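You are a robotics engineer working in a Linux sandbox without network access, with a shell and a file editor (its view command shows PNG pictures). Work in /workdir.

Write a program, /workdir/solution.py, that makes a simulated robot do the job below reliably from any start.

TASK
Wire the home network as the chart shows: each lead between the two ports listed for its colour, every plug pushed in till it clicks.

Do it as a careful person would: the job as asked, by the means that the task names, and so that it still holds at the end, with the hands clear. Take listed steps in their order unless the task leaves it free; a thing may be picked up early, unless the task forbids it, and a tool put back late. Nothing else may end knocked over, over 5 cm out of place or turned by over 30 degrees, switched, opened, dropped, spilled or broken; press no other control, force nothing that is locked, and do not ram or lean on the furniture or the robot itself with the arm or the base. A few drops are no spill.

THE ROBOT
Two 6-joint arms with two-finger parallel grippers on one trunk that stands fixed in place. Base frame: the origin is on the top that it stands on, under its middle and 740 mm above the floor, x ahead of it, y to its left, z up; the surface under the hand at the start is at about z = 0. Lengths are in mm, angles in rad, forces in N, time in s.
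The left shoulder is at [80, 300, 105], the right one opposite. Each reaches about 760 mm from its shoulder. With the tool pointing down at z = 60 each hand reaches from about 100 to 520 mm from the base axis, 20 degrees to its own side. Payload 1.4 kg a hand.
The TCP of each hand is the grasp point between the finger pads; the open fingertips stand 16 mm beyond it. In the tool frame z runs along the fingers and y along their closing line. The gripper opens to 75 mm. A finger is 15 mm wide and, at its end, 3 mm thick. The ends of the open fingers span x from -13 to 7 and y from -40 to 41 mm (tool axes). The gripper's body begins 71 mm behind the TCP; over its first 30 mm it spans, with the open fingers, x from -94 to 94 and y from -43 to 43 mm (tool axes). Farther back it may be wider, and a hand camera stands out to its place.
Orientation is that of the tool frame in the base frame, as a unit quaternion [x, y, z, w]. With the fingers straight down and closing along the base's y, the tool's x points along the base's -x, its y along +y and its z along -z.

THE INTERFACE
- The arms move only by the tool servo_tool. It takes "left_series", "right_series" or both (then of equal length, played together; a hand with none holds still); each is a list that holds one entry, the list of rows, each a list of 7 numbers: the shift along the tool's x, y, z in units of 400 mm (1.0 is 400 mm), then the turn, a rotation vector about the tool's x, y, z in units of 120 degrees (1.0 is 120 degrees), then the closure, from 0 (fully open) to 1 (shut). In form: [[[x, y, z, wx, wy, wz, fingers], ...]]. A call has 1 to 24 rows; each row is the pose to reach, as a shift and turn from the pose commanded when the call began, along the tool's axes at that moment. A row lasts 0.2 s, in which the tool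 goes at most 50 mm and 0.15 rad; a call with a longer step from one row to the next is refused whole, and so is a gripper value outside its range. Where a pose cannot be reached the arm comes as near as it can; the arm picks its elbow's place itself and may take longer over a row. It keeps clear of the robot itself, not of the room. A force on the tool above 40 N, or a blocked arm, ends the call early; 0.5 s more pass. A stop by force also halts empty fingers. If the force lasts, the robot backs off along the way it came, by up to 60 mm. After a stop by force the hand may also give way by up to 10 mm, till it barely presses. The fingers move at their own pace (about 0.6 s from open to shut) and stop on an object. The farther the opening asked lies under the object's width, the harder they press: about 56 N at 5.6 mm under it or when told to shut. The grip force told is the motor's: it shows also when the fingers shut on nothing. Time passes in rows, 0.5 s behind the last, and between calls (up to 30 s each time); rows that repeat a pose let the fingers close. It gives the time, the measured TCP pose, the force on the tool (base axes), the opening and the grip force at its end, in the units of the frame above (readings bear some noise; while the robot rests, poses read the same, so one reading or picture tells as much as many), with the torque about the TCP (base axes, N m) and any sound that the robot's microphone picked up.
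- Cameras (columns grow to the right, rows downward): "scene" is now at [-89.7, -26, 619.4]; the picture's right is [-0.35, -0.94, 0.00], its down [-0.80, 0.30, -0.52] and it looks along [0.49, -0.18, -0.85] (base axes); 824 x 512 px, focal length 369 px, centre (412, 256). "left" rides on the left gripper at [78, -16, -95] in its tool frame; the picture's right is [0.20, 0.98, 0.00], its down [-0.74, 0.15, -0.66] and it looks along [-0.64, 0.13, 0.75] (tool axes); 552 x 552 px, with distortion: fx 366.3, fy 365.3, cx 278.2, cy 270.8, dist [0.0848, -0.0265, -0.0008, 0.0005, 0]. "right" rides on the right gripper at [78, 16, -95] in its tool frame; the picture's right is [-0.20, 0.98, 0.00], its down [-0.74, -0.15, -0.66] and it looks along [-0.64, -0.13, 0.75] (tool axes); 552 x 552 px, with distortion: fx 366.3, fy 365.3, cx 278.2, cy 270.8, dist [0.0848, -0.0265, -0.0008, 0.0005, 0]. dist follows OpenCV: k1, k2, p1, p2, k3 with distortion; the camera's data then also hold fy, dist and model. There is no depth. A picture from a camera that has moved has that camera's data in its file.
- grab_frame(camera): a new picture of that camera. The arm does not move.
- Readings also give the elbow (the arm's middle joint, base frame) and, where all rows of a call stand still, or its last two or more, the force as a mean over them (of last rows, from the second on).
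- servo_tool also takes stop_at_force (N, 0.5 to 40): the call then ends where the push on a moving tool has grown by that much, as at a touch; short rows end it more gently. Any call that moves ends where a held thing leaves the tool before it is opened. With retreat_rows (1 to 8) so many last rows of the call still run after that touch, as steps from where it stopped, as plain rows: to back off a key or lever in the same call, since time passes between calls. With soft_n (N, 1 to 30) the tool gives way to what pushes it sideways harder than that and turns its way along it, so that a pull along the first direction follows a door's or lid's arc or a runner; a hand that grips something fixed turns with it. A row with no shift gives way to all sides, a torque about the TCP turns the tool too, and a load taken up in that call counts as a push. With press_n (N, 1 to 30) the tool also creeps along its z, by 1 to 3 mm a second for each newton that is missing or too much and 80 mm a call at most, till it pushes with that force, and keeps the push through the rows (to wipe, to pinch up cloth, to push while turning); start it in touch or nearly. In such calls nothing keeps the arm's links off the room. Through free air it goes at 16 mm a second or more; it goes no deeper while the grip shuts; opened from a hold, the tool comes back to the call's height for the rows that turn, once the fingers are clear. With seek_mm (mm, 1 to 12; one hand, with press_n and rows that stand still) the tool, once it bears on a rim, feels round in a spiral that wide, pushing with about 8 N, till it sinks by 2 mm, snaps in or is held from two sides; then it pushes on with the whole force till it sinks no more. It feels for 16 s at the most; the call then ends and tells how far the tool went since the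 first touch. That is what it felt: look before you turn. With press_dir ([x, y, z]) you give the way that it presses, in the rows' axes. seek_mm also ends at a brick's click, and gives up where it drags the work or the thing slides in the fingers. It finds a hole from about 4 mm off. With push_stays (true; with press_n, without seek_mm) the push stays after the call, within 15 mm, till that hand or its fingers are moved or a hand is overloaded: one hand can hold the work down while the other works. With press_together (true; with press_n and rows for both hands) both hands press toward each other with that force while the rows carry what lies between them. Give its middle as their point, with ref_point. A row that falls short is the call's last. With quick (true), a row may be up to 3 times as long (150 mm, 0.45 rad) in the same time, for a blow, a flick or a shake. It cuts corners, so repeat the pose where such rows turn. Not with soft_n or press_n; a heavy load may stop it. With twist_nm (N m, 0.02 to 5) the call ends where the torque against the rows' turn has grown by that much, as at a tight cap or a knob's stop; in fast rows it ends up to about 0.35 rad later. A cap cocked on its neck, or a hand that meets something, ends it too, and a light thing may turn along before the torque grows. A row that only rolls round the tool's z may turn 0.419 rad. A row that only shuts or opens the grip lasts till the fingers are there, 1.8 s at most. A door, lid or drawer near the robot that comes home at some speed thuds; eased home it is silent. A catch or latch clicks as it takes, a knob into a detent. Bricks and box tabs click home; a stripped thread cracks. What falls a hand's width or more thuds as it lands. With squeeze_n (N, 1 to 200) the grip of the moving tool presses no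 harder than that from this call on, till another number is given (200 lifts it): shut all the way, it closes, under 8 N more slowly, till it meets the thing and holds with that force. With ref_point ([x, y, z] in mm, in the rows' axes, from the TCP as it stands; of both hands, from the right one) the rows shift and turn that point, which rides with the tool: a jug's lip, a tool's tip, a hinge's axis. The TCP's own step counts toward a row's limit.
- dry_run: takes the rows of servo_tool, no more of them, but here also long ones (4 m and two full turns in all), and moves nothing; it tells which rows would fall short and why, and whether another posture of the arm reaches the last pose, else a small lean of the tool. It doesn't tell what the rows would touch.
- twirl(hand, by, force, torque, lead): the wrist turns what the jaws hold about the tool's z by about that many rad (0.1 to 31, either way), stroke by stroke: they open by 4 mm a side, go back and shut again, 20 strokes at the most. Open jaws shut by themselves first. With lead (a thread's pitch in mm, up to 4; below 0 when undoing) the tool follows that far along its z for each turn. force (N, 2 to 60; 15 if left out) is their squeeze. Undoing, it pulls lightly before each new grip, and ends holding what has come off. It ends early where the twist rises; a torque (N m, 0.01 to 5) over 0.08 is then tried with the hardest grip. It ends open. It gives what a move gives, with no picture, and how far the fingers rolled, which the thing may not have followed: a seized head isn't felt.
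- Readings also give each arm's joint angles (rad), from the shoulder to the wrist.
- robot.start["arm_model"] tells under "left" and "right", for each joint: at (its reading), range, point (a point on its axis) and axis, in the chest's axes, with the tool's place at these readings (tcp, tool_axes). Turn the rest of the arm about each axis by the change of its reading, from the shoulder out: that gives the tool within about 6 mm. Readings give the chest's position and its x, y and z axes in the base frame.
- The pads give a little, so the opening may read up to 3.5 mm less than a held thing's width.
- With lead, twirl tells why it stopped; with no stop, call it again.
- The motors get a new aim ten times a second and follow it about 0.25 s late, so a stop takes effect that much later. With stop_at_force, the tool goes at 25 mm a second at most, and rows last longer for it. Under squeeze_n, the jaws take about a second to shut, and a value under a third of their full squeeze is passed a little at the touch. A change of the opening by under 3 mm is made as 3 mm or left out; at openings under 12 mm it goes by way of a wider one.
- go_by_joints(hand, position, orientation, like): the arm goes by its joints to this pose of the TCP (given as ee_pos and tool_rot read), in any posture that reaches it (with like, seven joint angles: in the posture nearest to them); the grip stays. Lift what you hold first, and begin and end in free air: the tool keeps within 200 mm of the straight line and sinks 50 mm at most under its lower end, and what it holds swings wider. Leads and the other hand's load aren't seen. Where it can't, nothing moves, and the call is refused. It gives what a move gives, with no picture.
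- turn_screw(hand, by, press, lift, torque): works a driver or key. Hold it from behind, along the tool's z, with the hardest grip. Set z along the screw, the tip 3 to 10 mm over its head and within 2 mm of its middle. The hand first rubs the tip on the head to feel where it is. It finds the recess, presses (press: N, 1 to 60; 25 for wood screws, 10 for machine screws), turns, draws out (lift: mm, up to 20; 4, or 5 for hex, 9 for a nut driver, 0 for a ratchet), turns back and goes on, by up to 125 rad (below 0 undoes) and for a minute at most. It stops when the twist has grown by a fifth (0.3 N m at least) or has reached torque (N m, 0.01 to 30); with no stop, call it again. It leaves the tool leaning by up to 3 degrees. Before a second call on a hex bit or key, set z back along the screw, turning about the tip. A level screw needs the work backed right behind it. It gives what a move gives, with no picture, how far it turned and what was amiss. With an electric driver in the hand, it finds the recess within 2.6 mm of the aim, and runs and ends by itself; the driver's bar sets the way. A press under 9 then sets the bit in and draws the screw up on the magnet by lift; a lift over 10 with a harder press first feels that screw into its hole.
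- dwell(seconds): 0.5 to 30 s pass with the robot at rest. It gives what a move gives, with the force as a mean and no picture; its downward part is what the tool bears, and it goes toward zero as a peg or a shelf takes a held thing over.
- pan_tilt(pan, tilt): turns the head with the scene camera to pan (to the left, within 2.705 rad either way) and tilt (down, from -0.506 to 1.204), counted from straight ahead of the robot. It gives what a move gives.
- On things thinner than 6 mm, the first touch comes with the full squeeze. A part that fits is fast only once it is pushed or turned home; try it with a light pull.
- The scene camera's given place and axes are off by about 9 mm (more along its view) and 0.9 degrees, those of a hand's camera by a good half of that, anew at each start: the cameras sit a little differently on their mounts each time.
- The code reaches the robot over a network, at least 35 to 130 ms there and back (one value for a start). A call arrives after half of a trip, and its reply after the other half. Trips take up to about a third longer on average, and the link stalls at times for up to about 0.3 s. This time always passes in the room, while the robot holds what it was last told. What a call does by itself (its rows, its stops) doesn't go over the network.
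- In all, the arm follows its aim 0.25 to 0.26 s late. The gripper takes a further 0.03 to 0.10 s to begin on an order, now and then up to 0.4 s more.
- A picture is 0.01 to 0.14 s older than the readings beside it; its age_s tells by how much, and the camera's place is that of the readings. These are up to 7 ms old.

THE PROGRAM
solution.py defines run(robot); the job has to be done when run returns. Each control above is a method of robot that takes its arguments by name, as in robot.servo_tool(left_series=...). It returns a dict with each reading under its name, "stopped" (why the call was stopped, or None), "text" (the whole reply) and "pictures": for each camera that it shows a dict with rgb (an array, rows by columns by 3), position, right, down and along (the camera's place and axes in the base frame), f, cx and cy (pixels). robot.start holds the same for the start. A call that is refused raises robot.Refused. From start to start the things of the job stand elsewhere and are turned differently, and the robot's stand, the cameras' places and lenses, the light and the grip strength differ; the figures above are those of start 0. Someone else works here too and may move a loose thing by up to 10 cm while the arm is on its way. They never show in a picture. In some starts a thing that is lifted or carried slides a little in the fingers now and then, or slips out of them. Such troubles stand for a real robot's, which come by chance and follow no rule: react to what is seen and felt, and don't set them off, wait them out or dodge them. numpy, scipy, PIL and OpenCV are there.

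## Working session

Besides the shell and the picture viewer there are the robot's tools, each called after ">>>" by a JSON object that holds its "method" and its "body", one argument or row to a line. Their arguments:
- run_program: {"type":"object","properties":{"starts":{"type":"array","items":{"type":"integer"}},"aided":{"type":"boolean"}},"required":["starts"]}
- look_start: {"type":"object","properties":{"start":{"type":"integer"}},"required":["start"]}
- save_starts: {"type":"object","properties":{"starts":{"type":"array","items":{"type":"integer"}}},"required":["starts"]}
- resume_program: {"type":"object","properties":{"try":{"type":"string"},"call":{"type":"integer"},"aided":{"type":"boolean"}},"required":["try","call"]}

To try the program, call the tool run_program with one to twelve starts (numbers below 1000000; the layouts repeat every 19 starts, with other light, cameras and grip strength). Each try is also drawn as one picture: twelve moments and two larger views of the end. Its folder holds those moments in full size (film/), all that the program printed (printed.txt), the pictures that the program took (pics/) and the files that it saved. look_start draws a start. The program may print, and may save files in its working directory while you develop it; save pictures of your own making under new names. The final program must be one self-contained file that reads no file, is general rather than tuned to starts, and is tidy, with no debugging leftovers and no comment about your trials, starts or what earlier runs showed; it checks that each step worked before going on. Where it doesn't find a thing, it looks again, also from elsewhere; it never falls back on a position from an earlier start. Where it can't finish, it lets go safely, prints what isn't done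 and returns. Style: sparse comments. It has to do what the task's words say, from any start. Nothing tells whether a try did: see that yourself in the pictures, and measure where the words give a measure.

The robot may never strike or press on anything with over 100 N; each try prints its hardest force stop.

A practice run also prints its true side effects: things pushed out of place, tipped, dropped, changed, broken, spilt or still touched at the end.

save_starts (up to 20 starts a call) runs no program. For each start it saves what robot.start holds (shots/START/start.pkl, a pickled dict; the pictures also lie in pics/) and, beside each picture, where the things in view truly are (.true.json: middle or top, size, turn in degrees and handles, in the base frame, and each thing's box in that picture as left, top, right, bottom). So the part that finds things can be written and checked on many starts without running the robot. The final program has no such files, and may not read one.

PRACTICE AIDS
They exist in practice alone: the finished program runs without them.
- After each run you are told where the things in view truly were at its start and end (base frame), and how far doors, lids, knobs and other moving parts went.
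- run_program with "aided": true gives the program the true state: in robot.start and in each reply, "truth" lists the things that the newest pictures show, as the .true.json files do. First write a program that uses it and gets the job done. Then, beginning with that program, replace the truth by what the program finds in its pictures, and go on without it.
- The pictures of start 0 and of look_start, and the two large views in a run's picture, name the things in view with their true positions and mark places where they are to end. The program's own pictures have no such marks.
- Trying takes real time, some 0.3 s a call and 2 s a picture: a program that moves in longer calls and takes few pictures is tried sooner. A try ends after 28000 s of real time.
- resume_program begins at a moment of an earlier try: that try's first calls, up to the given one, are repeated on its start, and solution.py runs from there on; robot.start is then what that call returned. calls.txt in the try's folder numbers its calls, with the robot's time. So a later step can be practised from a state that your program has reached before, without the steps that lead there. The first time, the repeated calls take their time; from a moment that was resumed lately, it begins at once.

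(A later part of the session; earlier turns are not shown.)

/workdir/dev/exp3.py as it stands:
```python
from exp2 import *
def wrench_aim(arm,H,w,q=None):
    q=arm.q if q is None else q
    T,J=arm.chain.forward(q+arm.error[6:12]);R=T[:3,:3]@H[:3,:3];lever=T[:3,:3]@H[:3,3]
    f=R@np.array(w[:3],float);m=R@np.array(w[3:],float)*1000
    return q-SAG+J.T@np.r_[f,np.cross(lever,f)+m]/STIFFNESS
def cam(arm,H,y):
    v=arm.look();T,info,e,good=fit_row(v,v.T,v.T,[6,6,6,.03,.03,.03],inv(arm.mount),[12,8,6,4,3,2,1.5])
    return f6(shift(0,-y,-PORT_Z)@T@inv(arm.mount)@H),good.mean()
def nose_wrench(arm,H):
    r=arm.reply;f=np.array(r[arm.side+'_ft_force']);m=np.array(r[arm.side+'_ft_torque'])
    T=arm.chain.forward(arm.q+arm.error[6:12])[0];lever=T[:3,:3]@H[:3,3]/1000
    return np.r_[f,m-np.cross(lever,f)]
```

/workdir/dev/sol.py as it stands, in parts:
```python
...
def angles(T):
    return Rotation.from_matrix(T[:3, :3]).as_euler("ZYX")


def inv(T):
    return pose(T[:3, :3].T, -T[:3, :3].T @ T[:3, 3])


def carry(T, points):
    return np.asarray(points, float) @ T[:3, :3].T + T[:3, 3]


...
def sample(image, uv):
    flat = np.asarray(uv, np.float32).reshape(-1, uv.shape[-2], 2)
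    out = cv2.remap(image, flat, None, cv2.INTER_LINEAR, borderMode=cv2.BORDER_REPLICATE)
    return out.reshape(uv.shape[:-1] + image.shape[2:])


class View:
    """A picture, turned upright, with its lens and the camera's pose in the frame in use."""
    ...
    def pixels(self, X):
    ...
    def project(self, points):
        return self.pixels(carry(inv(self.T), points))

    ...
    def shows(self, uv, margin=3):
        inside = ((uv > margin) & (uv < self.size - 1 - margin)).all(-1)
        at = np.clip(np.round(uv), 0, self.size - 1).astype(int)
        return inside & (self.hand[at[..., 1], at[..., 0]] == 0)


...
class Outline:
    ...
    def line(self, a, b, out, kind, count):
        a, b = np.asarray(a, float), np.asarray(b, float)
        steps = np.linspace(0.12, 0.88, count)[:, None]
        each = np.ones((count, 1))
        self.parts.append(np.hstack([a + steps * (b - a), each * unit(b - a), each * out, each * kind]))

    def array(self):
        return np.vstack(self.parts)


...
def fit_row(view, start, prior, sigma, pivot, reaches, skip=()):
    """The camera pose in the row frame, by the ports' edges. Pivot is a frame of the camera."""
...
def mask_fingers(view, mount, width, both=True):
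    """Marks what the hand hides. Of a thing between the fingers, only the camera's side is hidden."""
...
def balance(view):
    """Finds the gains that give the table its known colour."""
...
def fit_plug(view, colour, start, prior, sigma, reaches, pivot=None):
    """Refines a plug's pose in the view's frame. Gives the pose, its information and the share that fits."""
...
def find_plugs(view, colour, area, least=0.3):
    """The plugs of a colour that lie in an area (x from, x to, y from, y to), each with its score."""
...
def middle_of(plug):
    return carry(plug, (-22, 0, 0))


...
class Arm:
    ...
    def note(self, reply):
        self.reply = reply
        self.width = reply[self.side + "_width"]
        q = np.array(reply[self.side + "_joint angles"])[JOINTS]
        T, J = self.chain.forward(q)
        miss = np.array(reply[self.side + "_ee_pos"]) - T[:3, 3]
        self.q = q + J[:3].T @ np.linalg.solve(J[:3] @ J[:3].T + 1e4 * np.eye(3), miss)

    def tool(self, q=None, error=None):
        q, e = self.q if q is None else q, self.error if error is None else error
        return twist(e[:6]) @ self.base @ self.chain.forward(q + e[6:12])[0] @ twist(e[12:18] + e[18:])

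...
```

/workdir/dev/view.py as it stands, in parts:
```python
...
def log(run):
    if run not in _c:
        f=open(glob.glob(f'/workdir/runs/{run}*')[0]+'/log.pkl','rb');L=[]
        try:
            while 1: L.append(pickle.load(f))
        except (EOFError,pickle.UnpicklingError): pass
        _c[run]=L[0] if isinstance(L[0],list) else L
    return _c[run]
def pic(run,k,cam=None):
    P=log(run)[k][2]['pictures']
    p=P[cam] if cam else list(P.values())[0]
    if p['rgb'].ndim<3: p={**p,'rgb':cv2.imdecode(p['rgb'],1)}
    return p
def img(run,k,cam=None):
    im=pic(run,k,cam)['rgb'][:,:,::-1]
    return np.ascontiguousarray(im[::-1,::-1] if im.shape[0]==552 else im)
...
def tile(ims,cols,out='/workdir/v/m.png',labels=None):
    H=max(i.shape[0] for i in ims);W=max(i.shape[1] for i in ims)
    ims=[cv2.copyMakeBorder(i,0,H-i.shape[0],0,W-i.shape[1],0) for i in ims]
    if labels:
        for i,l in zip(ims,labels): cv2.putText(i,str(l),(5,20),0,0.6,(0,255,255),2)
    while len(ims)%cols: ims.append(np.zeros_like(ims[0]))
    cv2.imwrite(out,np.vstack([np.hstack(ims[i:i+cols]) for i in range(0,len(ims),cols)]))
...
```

```bash
cd /workdir/dev; for s in 0 3 8 13 14 23; do echo "== $s"; grep -v "^[0-3] True" ../runs/024_start$s/cal.txt | cut -c1-150 | tr '\n' '|'; echo; grep -c "True" ../runs/024_start$s/cal.txt; done; python3 - <<'E'
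from view import *
ims=[]
for s in (3,8,13):
    r=f'024_start{s}';ks=[k for k,e in enumerate(log(r)) if e[0]=='grab_frame']
    print(ks)
    for k in (ks[1],ks[2],ks[-4],ks[-1]): ims.append(cv2.resize(img(r,k),None,fx=.75,fy=.75,interpolation=cv2.INTER_AREA))
tile(ims,4)
E
```

```text
== 0
row 0.6890127 [493.96   1.21   0.     0.38   0.     0.  ]|mount [ 3.15 -0.49  3.78  0.67  0.53  0.01] 0.9270833333333334 [ 76.06 -18.98 -92.45]|agree 0.77366114|agree 0.7662728|err [-3.11  4.4   0.85] [ 0.07  0.02 -0.33 -0.94  0.5  -0.63  0.36 -0.38  3.28] [ 0.24  0.27 -0.4 ]|mount [-0.9   0.93  2.1   0.48 -0.71  0.26] 0.8854166666666666 [ 76.38  17.   -92.31]|agree 0.7221811|agree 0.650679|2 False 0.5007848 [ 0.08  0.28  0.01 -0.28  0.03  0.01]|err [6.49 1.24 0.42] [ 0.08 -0.21  0.29  0.7  -0.16  0.8   0.28  0.77  3.67] [-0.09 -0.09 -0.17]|
7
== 3
row 0.7122399 [498.97  40.73   0.    -0.4    0.     0.  ]|mount [ 1.02  1.63  5.38 -0.17  0.57  0.12] 0.8958333333333334 [ 77.36 -16.64 -89.88]|agree 0.73824626|agree 0.70378923|err [17.51 -1.55  0.62] [ 0.05  0.   -0.52  0.17  0.01  0.89  1.86  0.45  1.46] [ 0.25  0.12 -0.32]|mount [ 2.92  2.26 -0.    0.17 -0.69  0.39] 0.875 [ 79.73  14.   -93.19]|agree 0.7399161|agree 0.6609756|2 False 0.51422346 [ 0.18  0.3  -0.22 -0.21  0.04  0.01]|err [-1.8  -2.63 -0.41] [ 0.12 -0.19  0.22 -0.56 -0.4   0.52 -1.45 -0.45  1.3 ] [-0.03 -0.11 -0.01]|
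7
== 8
row 0.65766126 [510.29 111.05   0.    -0.5    0.     0.  ]|mount [-5.08 -3.56 10.15  0.53 -0.16  0.16] 0.9139784946236559 [ 71.5   -9.38 -89.99]|agree 0.8030667|agree 0.71177155|err [ 7.52  7.   -0.89] [ 0.02 -0.12 -1.56 -0.73 -0.54  0.43 -1.76  1.91  1.79] [-0.01  0.18  0.  ]|mount [ 0.65 -5.2  -3.64 -0.48 -0.9   0.44] 0.8645833333333334 [  75.83   15.31 -100.9 ]|agree 0.78139144|agree 0.6344919|2 False 0.5416578 [ 0.63  0.46 -0.69 -0.17  0.06  0.13]|err [ 5.75  8.78 -0.43] [-0.04 -0.25 -0.89  1.24 -0.32  0.56 -4.03  0.68 -4.  ] [-0.07 -0.17 -0.2 ]|
7
== 13
row 0.6840985 [459.11  56.89   0.     0.7    0.     0.  ]|mount [ 0.36 -1.96  9.84  0.18  0.58 -0.09] 0.90625 [ 71.9  -15.12 -88.89]|agree 0.7511716|agree 0.742473|err [15.59  3.72  0.82] [ 0.02  0.06 -0.88 -1.32 -0.04  0.16  1.13 -0.13  0.15] [ 0.15  0.21 -0.32]|mount [  1.43   0.27 -10.15  -0.31  -0.62   0.45] 0.8645833333333334 [  84.25   16.33 -102.33]|agree 0.7502974|agree 0.66642344|err [25.25  8.81 -0.13] [-0.13 -0.37  0.21  1.04 -0.45  1.13  0.33  1.83  1.58] [-0.    0.11 -0.05]|
8
== 14
row 0.6819458 [492.64  56.88   0.     1.29   0.     0.  ]|mount [-0.78 -5.   18.18  0.44  0.29  0.51] 0.9130434782608695 [ 64.3  -12.18 -84.63]|agree 0.7821689|agree 0.69441503|err [7.26 1.04 0.37] [ 0.07 -0.02 -0.22 -0.7  -0.59  1.41  1.82  2.    1.44] [ 0.22  0.13 -0.27]|mount [-2.03 -3.8   2.74 -0.2  -0.88  0.03] 0.9166666666666666 [ 72.2   17.43 -95.09]|agree 0.7431689|agree 0.6855622|err [5.09 2.53 0.08] [-0.14 -0.13  0.25  1.09 -0.47  0.58 -0.97 -0.35 -0.21] [-0.08 -0.01 -0.11]|
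8
== 23
row 0.6798314 [383.79 148.58   0.    -0.74   0.     0.  ]|mount [-2.34 -7.19 -1.5   0.01  0.81 -0.48] 0.9270833333333334 [  75.81  -12.91 -100.73]|agree 0.7340412|agree 0.65230256|err [-3.27  9.16  0.71] [ 0.12 -0.16 -0.96 -1.1   0.02  0.46  0.9  -3.06  2.92] [ 0.05  0.3  -0.3 ]|mount [-0.34  2.46  2.81 -0.07 -0.85  0.12] 0.9270833333333334 [ 77.33  16.83 -91.15]|agree 0.7140149|agree 0.62897086|2 False 0.49708363 [ 0.39  0.69 -0.32 -0.2   0.04 -0.06]|err [-5.53  1.5  -0.36] [-0.02 -0.25 -0.55  0.42  0.09  1.5  -0.36  0.66  0.78] [-0.07 -0.15 -0.12]|
7
[2, 5, 7, 9, 11, 14, 16, 18, 20, 22, 25]
[2, 5, 7, 9, 11, 14, 16, 18, 20, 22, 25]
[2, 5, 7, 9, 11, 14, 16, 18, 20, 22, 25]
```

View /workdir/v/m.png

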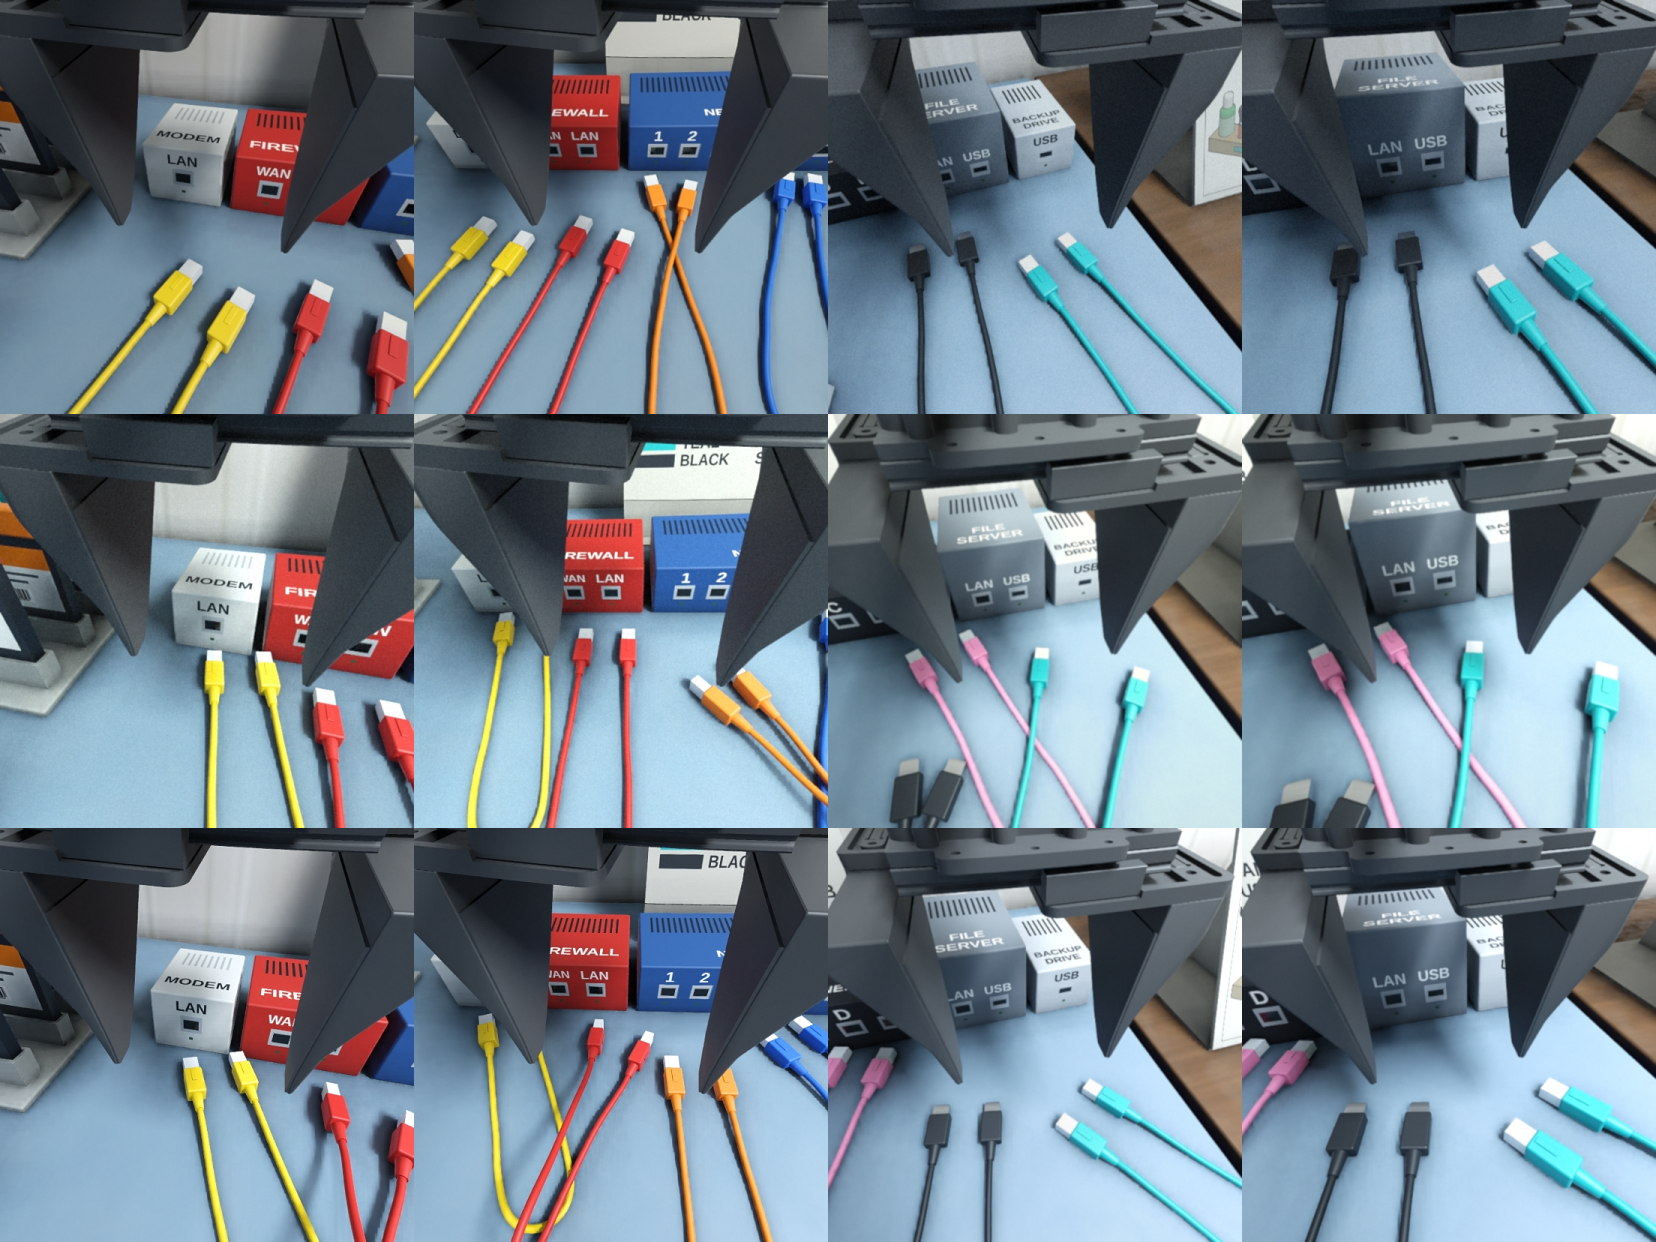

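```bash
cd /workdir/dev; cat > an13.py <<'E'
from exp3 import *
from view import log,pic,tile
def rect(v,T,y0,y1,s=5,z0=-6,z1=92):
    z,y=np.meshgrid(np.arange(z1,z0,-1/s),np.arange(y0,y1,-1/s),indexing='ij')
    X=carry(inv(T),np.dstack([0*y,y,z]));uv=v.pixels(X)
    im=cv2.remap(v.rgb,uv.astype(np.float32),None,cv2.INTER_CUBIC);im=np.clip(im,0,255)[...,::-1].astype(np.uint8).copy()
    pt=lambda y,z:(int(round((y0-y)*s)),int(round((z1-z)*s)))
    for e in ROW_EDGES: cv2.circle(im,pt(e[1],e[2]),1,(0,255,0),-1)
    for l,r,h,c in DEVICES.values():
        for yy in(l,r):
            for zz in range(0,int(h)+1,5): cv2.circle(im,pt(yy,zz),1,(0,0,255),-1)
        for yy in np.arange(r,l,5):
            for zz in(0,h): cv2.circle(im,pt(yy,zz),1,(0,0,255),-1)
    return im
def arm_of(run,side):
    d=[e[2] for e in log(run) if e[0]=='note' and e[1]==side][0];a=Arm.__new__(Arm);a.__dict__.update(d);return a
def view_at(run,k,a):
    L=log(run);j=k
    while L[j][0]!='servo_tool' or a.side+'_series' not in L[j][1]: j-=1
    a.note(L[j][2]);v=View(pic(run,k));v.T=a.tool()@a.mount;mask_fingers(v,a.mount,a.width);balance(v);return v
if __name__=='__main__':
    ims=[]
    for run,side,k,y0 in[('024_start13','right',20,-250),('024_start13','right',25,-250),('024_start0','right',14,-100),('024_start13','left',5,340),('024_start13','left',11,300)]:
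        a=arm_of(run,side);v=view_at(run,k,a)
        T,info,e,good=fit_row(v,v.T,v.T,[4,4,4,.02,.02,.02],inv(a.mount),[8,6,4,3,2,1.5]);print(run,k,good.sum(),len(good))
        ims.append(rect(v,T,y0,y0-270,3.2))
    tile(ims,2)
E
python3 an13.py
```

```text
024_start13 20 148 175
024_start13 25 103 108
024_start0 14 134 152
024_start13 5 48 48
024_start13 11 116 116
```

View /workdir/v/m.png

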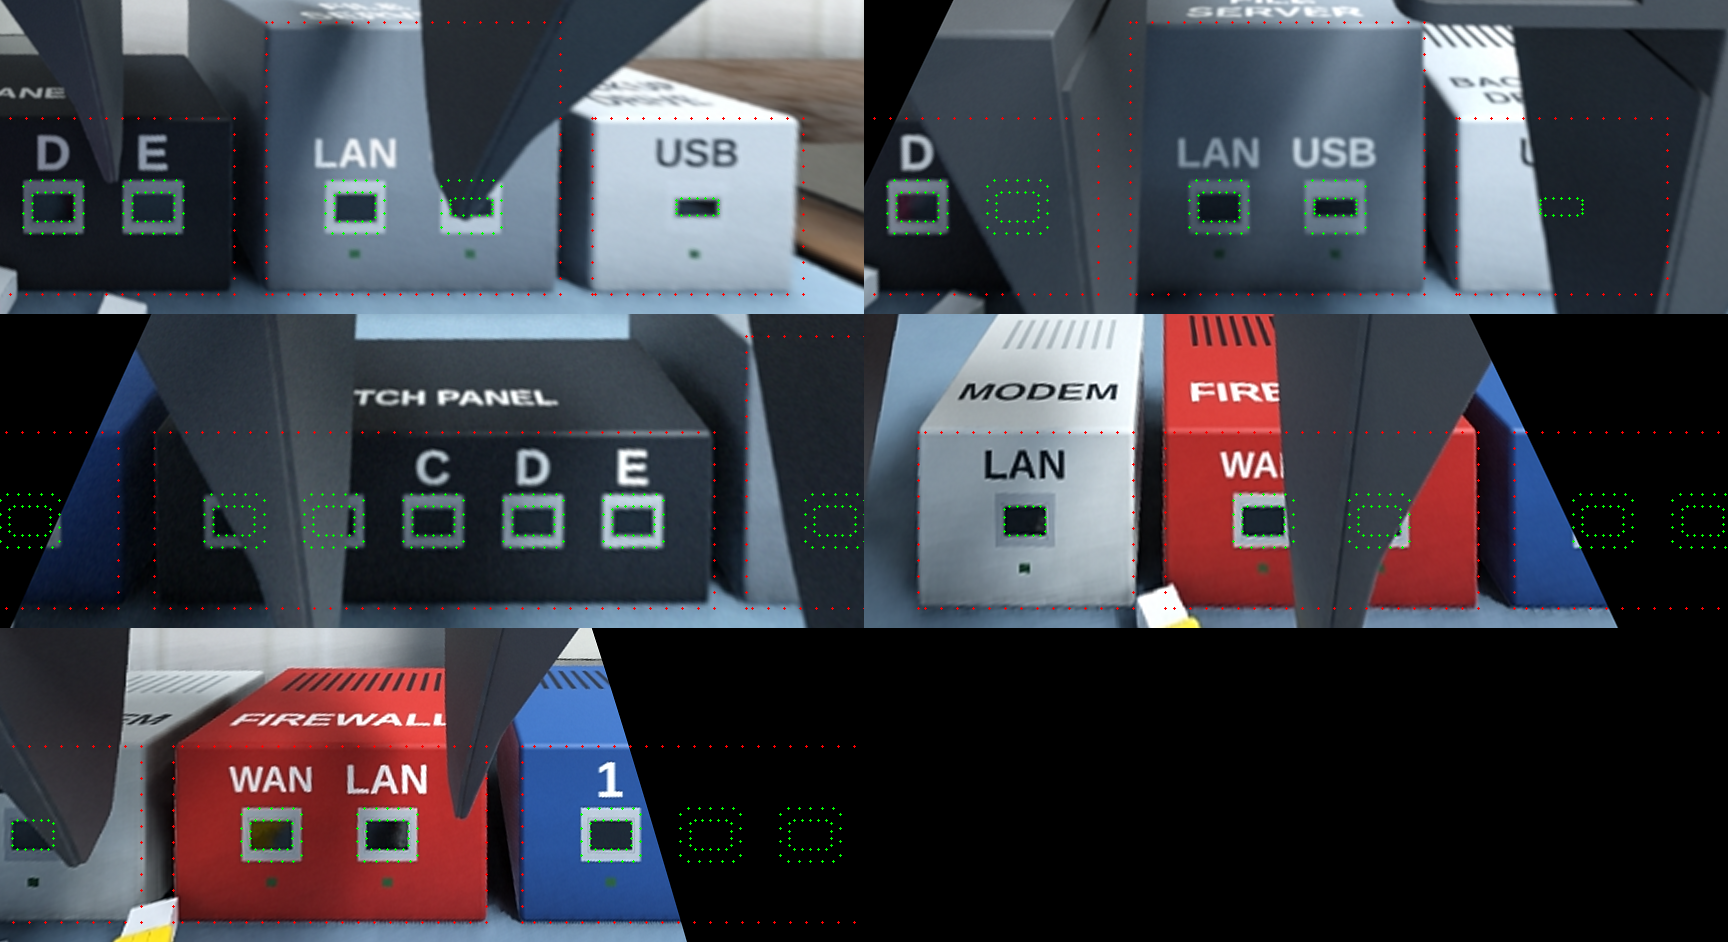

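```bash
cd /workdir/dev; cat > an14.py <<'E'
from an13 import *
import collections
R=collections.defaultdict(list);views=[]
for s in (0,3,8,13,14,23):
    run=f'024_start{s}'
    for side,ks in(('left',(5,7,9,11)),('right',(14,16,18,20,22,25))):
        a=arm_of(run,side)
        for k in ks:
            if log(run)[k][0]!='grab_frame':print('?',k);continue
            v=view_at(run,k,a);T,info,e,good=fit_row(v,v.T,v.T,[3,3,3,.015,.015,.015],inv(a.mount),[8,6,4,3,2,1.5])
            if good.sum()<45 or good.mean()<.75: print(s,k,good.sum(),len(good),end='; ');continue
            v.T=T;views.append(v)
for v in views:
    for name,(l,r,h,c) in DEVICES.items():
        for tag,a_,b_,out in[('L',(0,l,8),(0,l,h-6),(0,1,0)),('R',(0,r,8),(0,r,h-6),(0,-1,0)),('T',(0,l-4,h),(0,r+4,h),(0,0,1)),('B',(0,l-4,0),(0,r+4,0),(0,0,-1))]:
            p=np.linspace(a_,b_,14);d=np.arange(-4,4.01,.1);X=p[:,None]+np.array(out)*d[:,None]
            uv=v.project(X);ok=v.shows(uv).all(1)&(carry(inv(v.T),p)[:,2]>40)
            if ok.sum()<4:continue
            g=np.linalg.norm(gaussian_filter1d(np.log(sample(v.rgb,uv[ok])+25),4,axis=1,order=1,mode='nearest'),axis=-1)
            m=np.median(g,0);side=(v.T[1,3]-p[0,1])*out[1]>0
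            R[name,tag,'in' if side else ''].append((d[m.argmax()],m.max()*10))
print()
for k in sorted(R):
    a=np.array(R[k]);print(k,len(a),'off %.2f iqr %.2f strength %.2f'%(np.median(a[:,0]),np.subtract(*np.percentile(a[:,0],[75,25])),np.median(a[:,1])))
E
python3 an14.py
```

```text
8 5 44 53; 8 14 202 275; 8 18 95 127; 23 14 104 149; 
('backup', 'B', '') 27 off -1.60 iqr 0.55 strength 0.18
('backup', 'L', 'in') 25 off -0.10 iqr 0.60 strength 0.70
('backup', 'R', '') 9 off -2.10 iqr 0.40 strength 0.43
('backup', 'T', '') 24 off -1.00 iqr 0.40 strength 0.16
('firewall', 'B', '') 23 off -0.70 iqr 0.30 strength 0.59
('firewall', 'L', '') 16 off -0.20 iqr 1.45 strength 0.85
('firewall', 'L', 'in') 1 off 0.90 iqr 0.00 strength 1.16
('firewall', 'R', '') 10 off 0.10 iqr 0.73 strength 1.56
('firewall', 'R', 'in') 7 off 1.20 iqr 0.40 strength 1.10
('firewall', 'T', '') 20 off -0.60 iqr 0.30 strength 0.28
('modem', 'B', '') 20 off -1.20 iqr 0.30 strength 0.37
('modem', 'L', '') 13 off -0.20 iqr 0.60 strength 0.42
('modem', 'R', 'in') 17 off 1.40 iqr 0.90 strength 0.52
('modem', 'T', '') 11 off -0.50 iqr 0.35 strength 0.16
('panel', 'B', '') 23 off -1.40 iqr 0.55 strength 0.64
('panel', 'L', '') 4 off -0.30 iqr 0.13 strength 0.44
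('panel', 'L', 'in') 5 off -1.10 iqr 3.60 strength 0.19
('panel', 'R', '') 14 off -0.45 iqr 0.40 strength 0.54
('panel', 'R', 'in') 3 off 0.10 iqr 1.35 strength 0.10
('panel', 'T', '') 15 off -0.70 iqr 1.95 strength 0.36
('server', 'B', '') 29 off -0.60 iqr 0.30 strength 0.29
('server', 'L', '') 7 off 0.10 iqr 0.20 strength 0.64
('server', 'L', 'in') 12 off 0.20 iqr 1.25 strength 0.50
('server', 'R', '') 24 off 0.00 iqr 0.45 strength 0.84
('server', 'T', '') 17 off -1.80 iqr 0.70 strength 0.32
('switch', 'B', '') 19 off -0.70 iqr 0.70 strength 0.61
('switch', 'L', '') 5 off 0.50 iqr 0.60 strength 0.85
('switch', 'L', 'in') 15 off 0.30 iqr 2.30 strength 0.48
('switch', 'R', '') 6 off 1.20 iqr 0.15 strength 0.96
('switch', 'R', 'in') 4 off 1.10 iqr 0.25 strength 0.28
('switch', 'T', '') 17 off -0.80 iqr 0.50 strength 0.34
```

```bash
cd /workdir/dev; cat > an15.py <<'E'
from an13 import *
ims=[]
for s,ks in ((0,(22,25)),(3,(22,25)),(13,(22,25)),(14,(22,25)),(23,(22,25)),(8,(22,16))):
    run=f'024_start{s}';a=arm_of(run,'right')
    for k in ks:
        v=view_at(run,k,a);v.T=fit_row(v,v.T,v.T,[3,3,3,.015,.015,.015],inv(a.mount),[8,6,4,3,2,1.5])[0]
        x,y=np.meshgrid(np.arange(-5,-230,-.5),np.arange(-290,-460,-.5),indexing='ij')
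        uv=v.project(np.dstack([x,y,0*x+4]));im=np.clip(cv2.remap(v.rgb,uv.astype(np.float32),None,cv2.INTER_CUBIC)*v.gain,0,255)
        im=im[...,::-1].astype(np.uint8).copy()
        for sc,T in find_plugs(v,'black',(-230,0,-460,-290),0.1):
            p=T[:3,3];q=carry(T,(-30,0,0));pt=lambda p:(int((-290-p[1])*2),int((-5-p[0])*2))
            cv2.line(im,pt(p),pt(q),(0,0,255),1);cv2.putText(im,'%.2f'%sc,pt(p),0,.45,(0,255,255),1)
        ims.append(cv2.resize(im,None,fx=.8,fy=.8,interpolation=cv2.INTER_AREA))
tile(ims,6)
E
python3 an15.py
```

```text
(no output)
```

View /workdir/v/m.png

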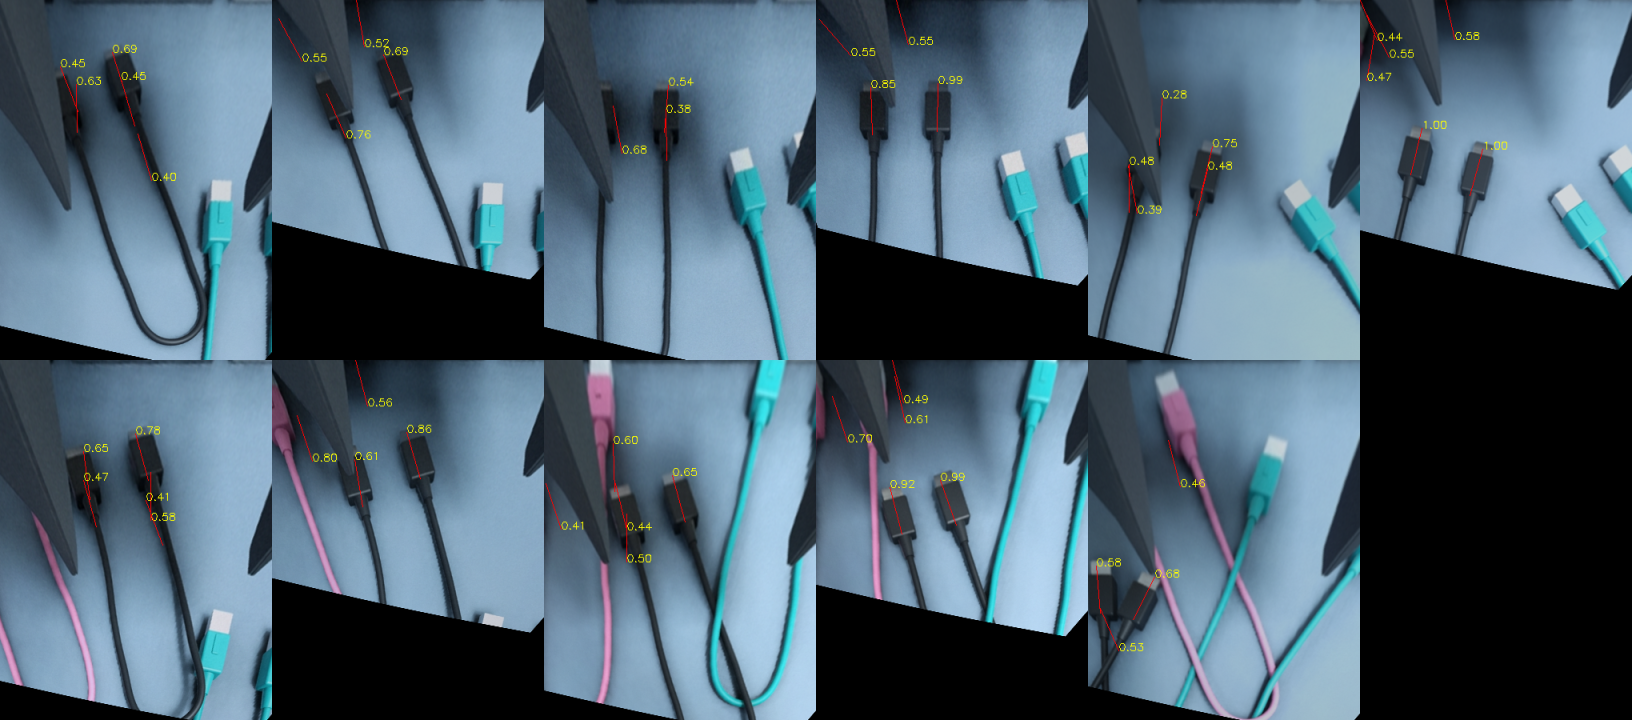

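```bash
cd /workdir/dev; cat > an16.py <<'E'
from an13 import *
from scipy.optimize import minimize
import sol
data=[]
for s,k,n in ((0,25,0),(3,25,2),(13,25,2),(14,25,1),(23,25,2),(8,22,1),(13,22,1),(23,22,1)):
    run=f'024_start{s}';a=arm_of(run,'right')
    v=view_at(run,k,a);v.T=fit_row(v,v.T,v.T,[3,3,3,.015,.015,.015],inv(a.mount),[8,6,4,3,2,1.5])[0]
    F=[T for sc,T in find_plugs(v,'black',(-230,0,-460,-290),0.6) if abs(angles(T)[0])<.7][:max(n,1)]
    data+=[(v,T) for T in F]
ims=[]
for v,T in data:
    T,info,e,good=fit_plug(v,'black',T,T,(4,4,.25,.05,.02,.15),(6,4,3,2,1.5))
    c=v.project(middle_of(T));x,y=np.clip((c-50).astype(int),0,452);sc=3.2
    im=cv2.resize(np.clip((v.rgb*v.gain/255)**.6*255,0,255)[y:y+100,x:x+100,::-1].astype(np.uint8),None,fx=sc,fy=sc,interpolation=cv2.INTER_CUBIC)
    for u,g in zip(v.project(carry(T,e[:,:3])),good): cv2.circle(im,tuple(np.round((u-[x,y]+.5)*sc-.5).astype(int)),1,(0,255,0) if g else (0,0,255),-1)
    ims.append(im)
    col=lambda p:np.round(sample(v.rgb,v.project(carry(T,[p]))[None])[0,0]*v.gain).astype(int)
    print(good.sum(),len(good),'body',col((-20,0,3.7)),'nose',col((-2,0,2.2)),'boot',col((-37,0,2)),'back',col((-30,5,0)),'beside',col((-20,13,-3.7)),col((-20,-13,-3.7)))
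tile(ims,4)
E
python3 an16.py
```

```text
34 60 body [31 37 43] nose [27 32 35] boot [34 44 51] back [29 40 49] beside [ 85 113 138] [ 72  97 117]
51 61 body [33 39 47] nose [53 65 79] boot [48 58 67] back [20 26 37] beside [ 98 128 156] [ 98 126 152]
24 51 body [29 34 38] nose [24 27 31] boot [27 34 42] back [ 64  88 110] beside [ 74  98 121] [ 93 122 148]
50 65 body [45 53 61] nose [ 99 108 114] boot [59 69 77] back [38 47 56] beside [101 130 154] [113 145 169]
49 63 body [56 66 77] nose [ 88 100 111] boot [74 85 96] back [71 82 94] beside [128 160 184] [130 160 186]
49 63 body [33 41 46] nose [53 65 76] boot [47 57 63] back [21 29 37] beside [ 86 117 139] [ 68  93 113]
31 63 body [58 67 73] nose [ 85  95 104] boot [72 81 87] back [40 51 58] beside [132 163 189] [132 165 189]
32 63 body [51 58 64] nose [108 114 120] boot [38 41 49] back [80 87 94] beside [ 78  88 108] [122 153 178]
48 61 body [37 44 50] nose [117 127 132] boot [53 62 71] back [34 41 49] beside [35 46 56] [102 135 158]
38 59 body [39 46 50] nose [ 88 101 113] boot [44 52 59] back [16 22 28] beside [ 66  90 109] [ 76  99 121]
32 59 body [38 42 44] nose [ 99 117 130] boot [36 39 41] back [22 27 30] beside [54 71 85] [ 85 109 125]
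```

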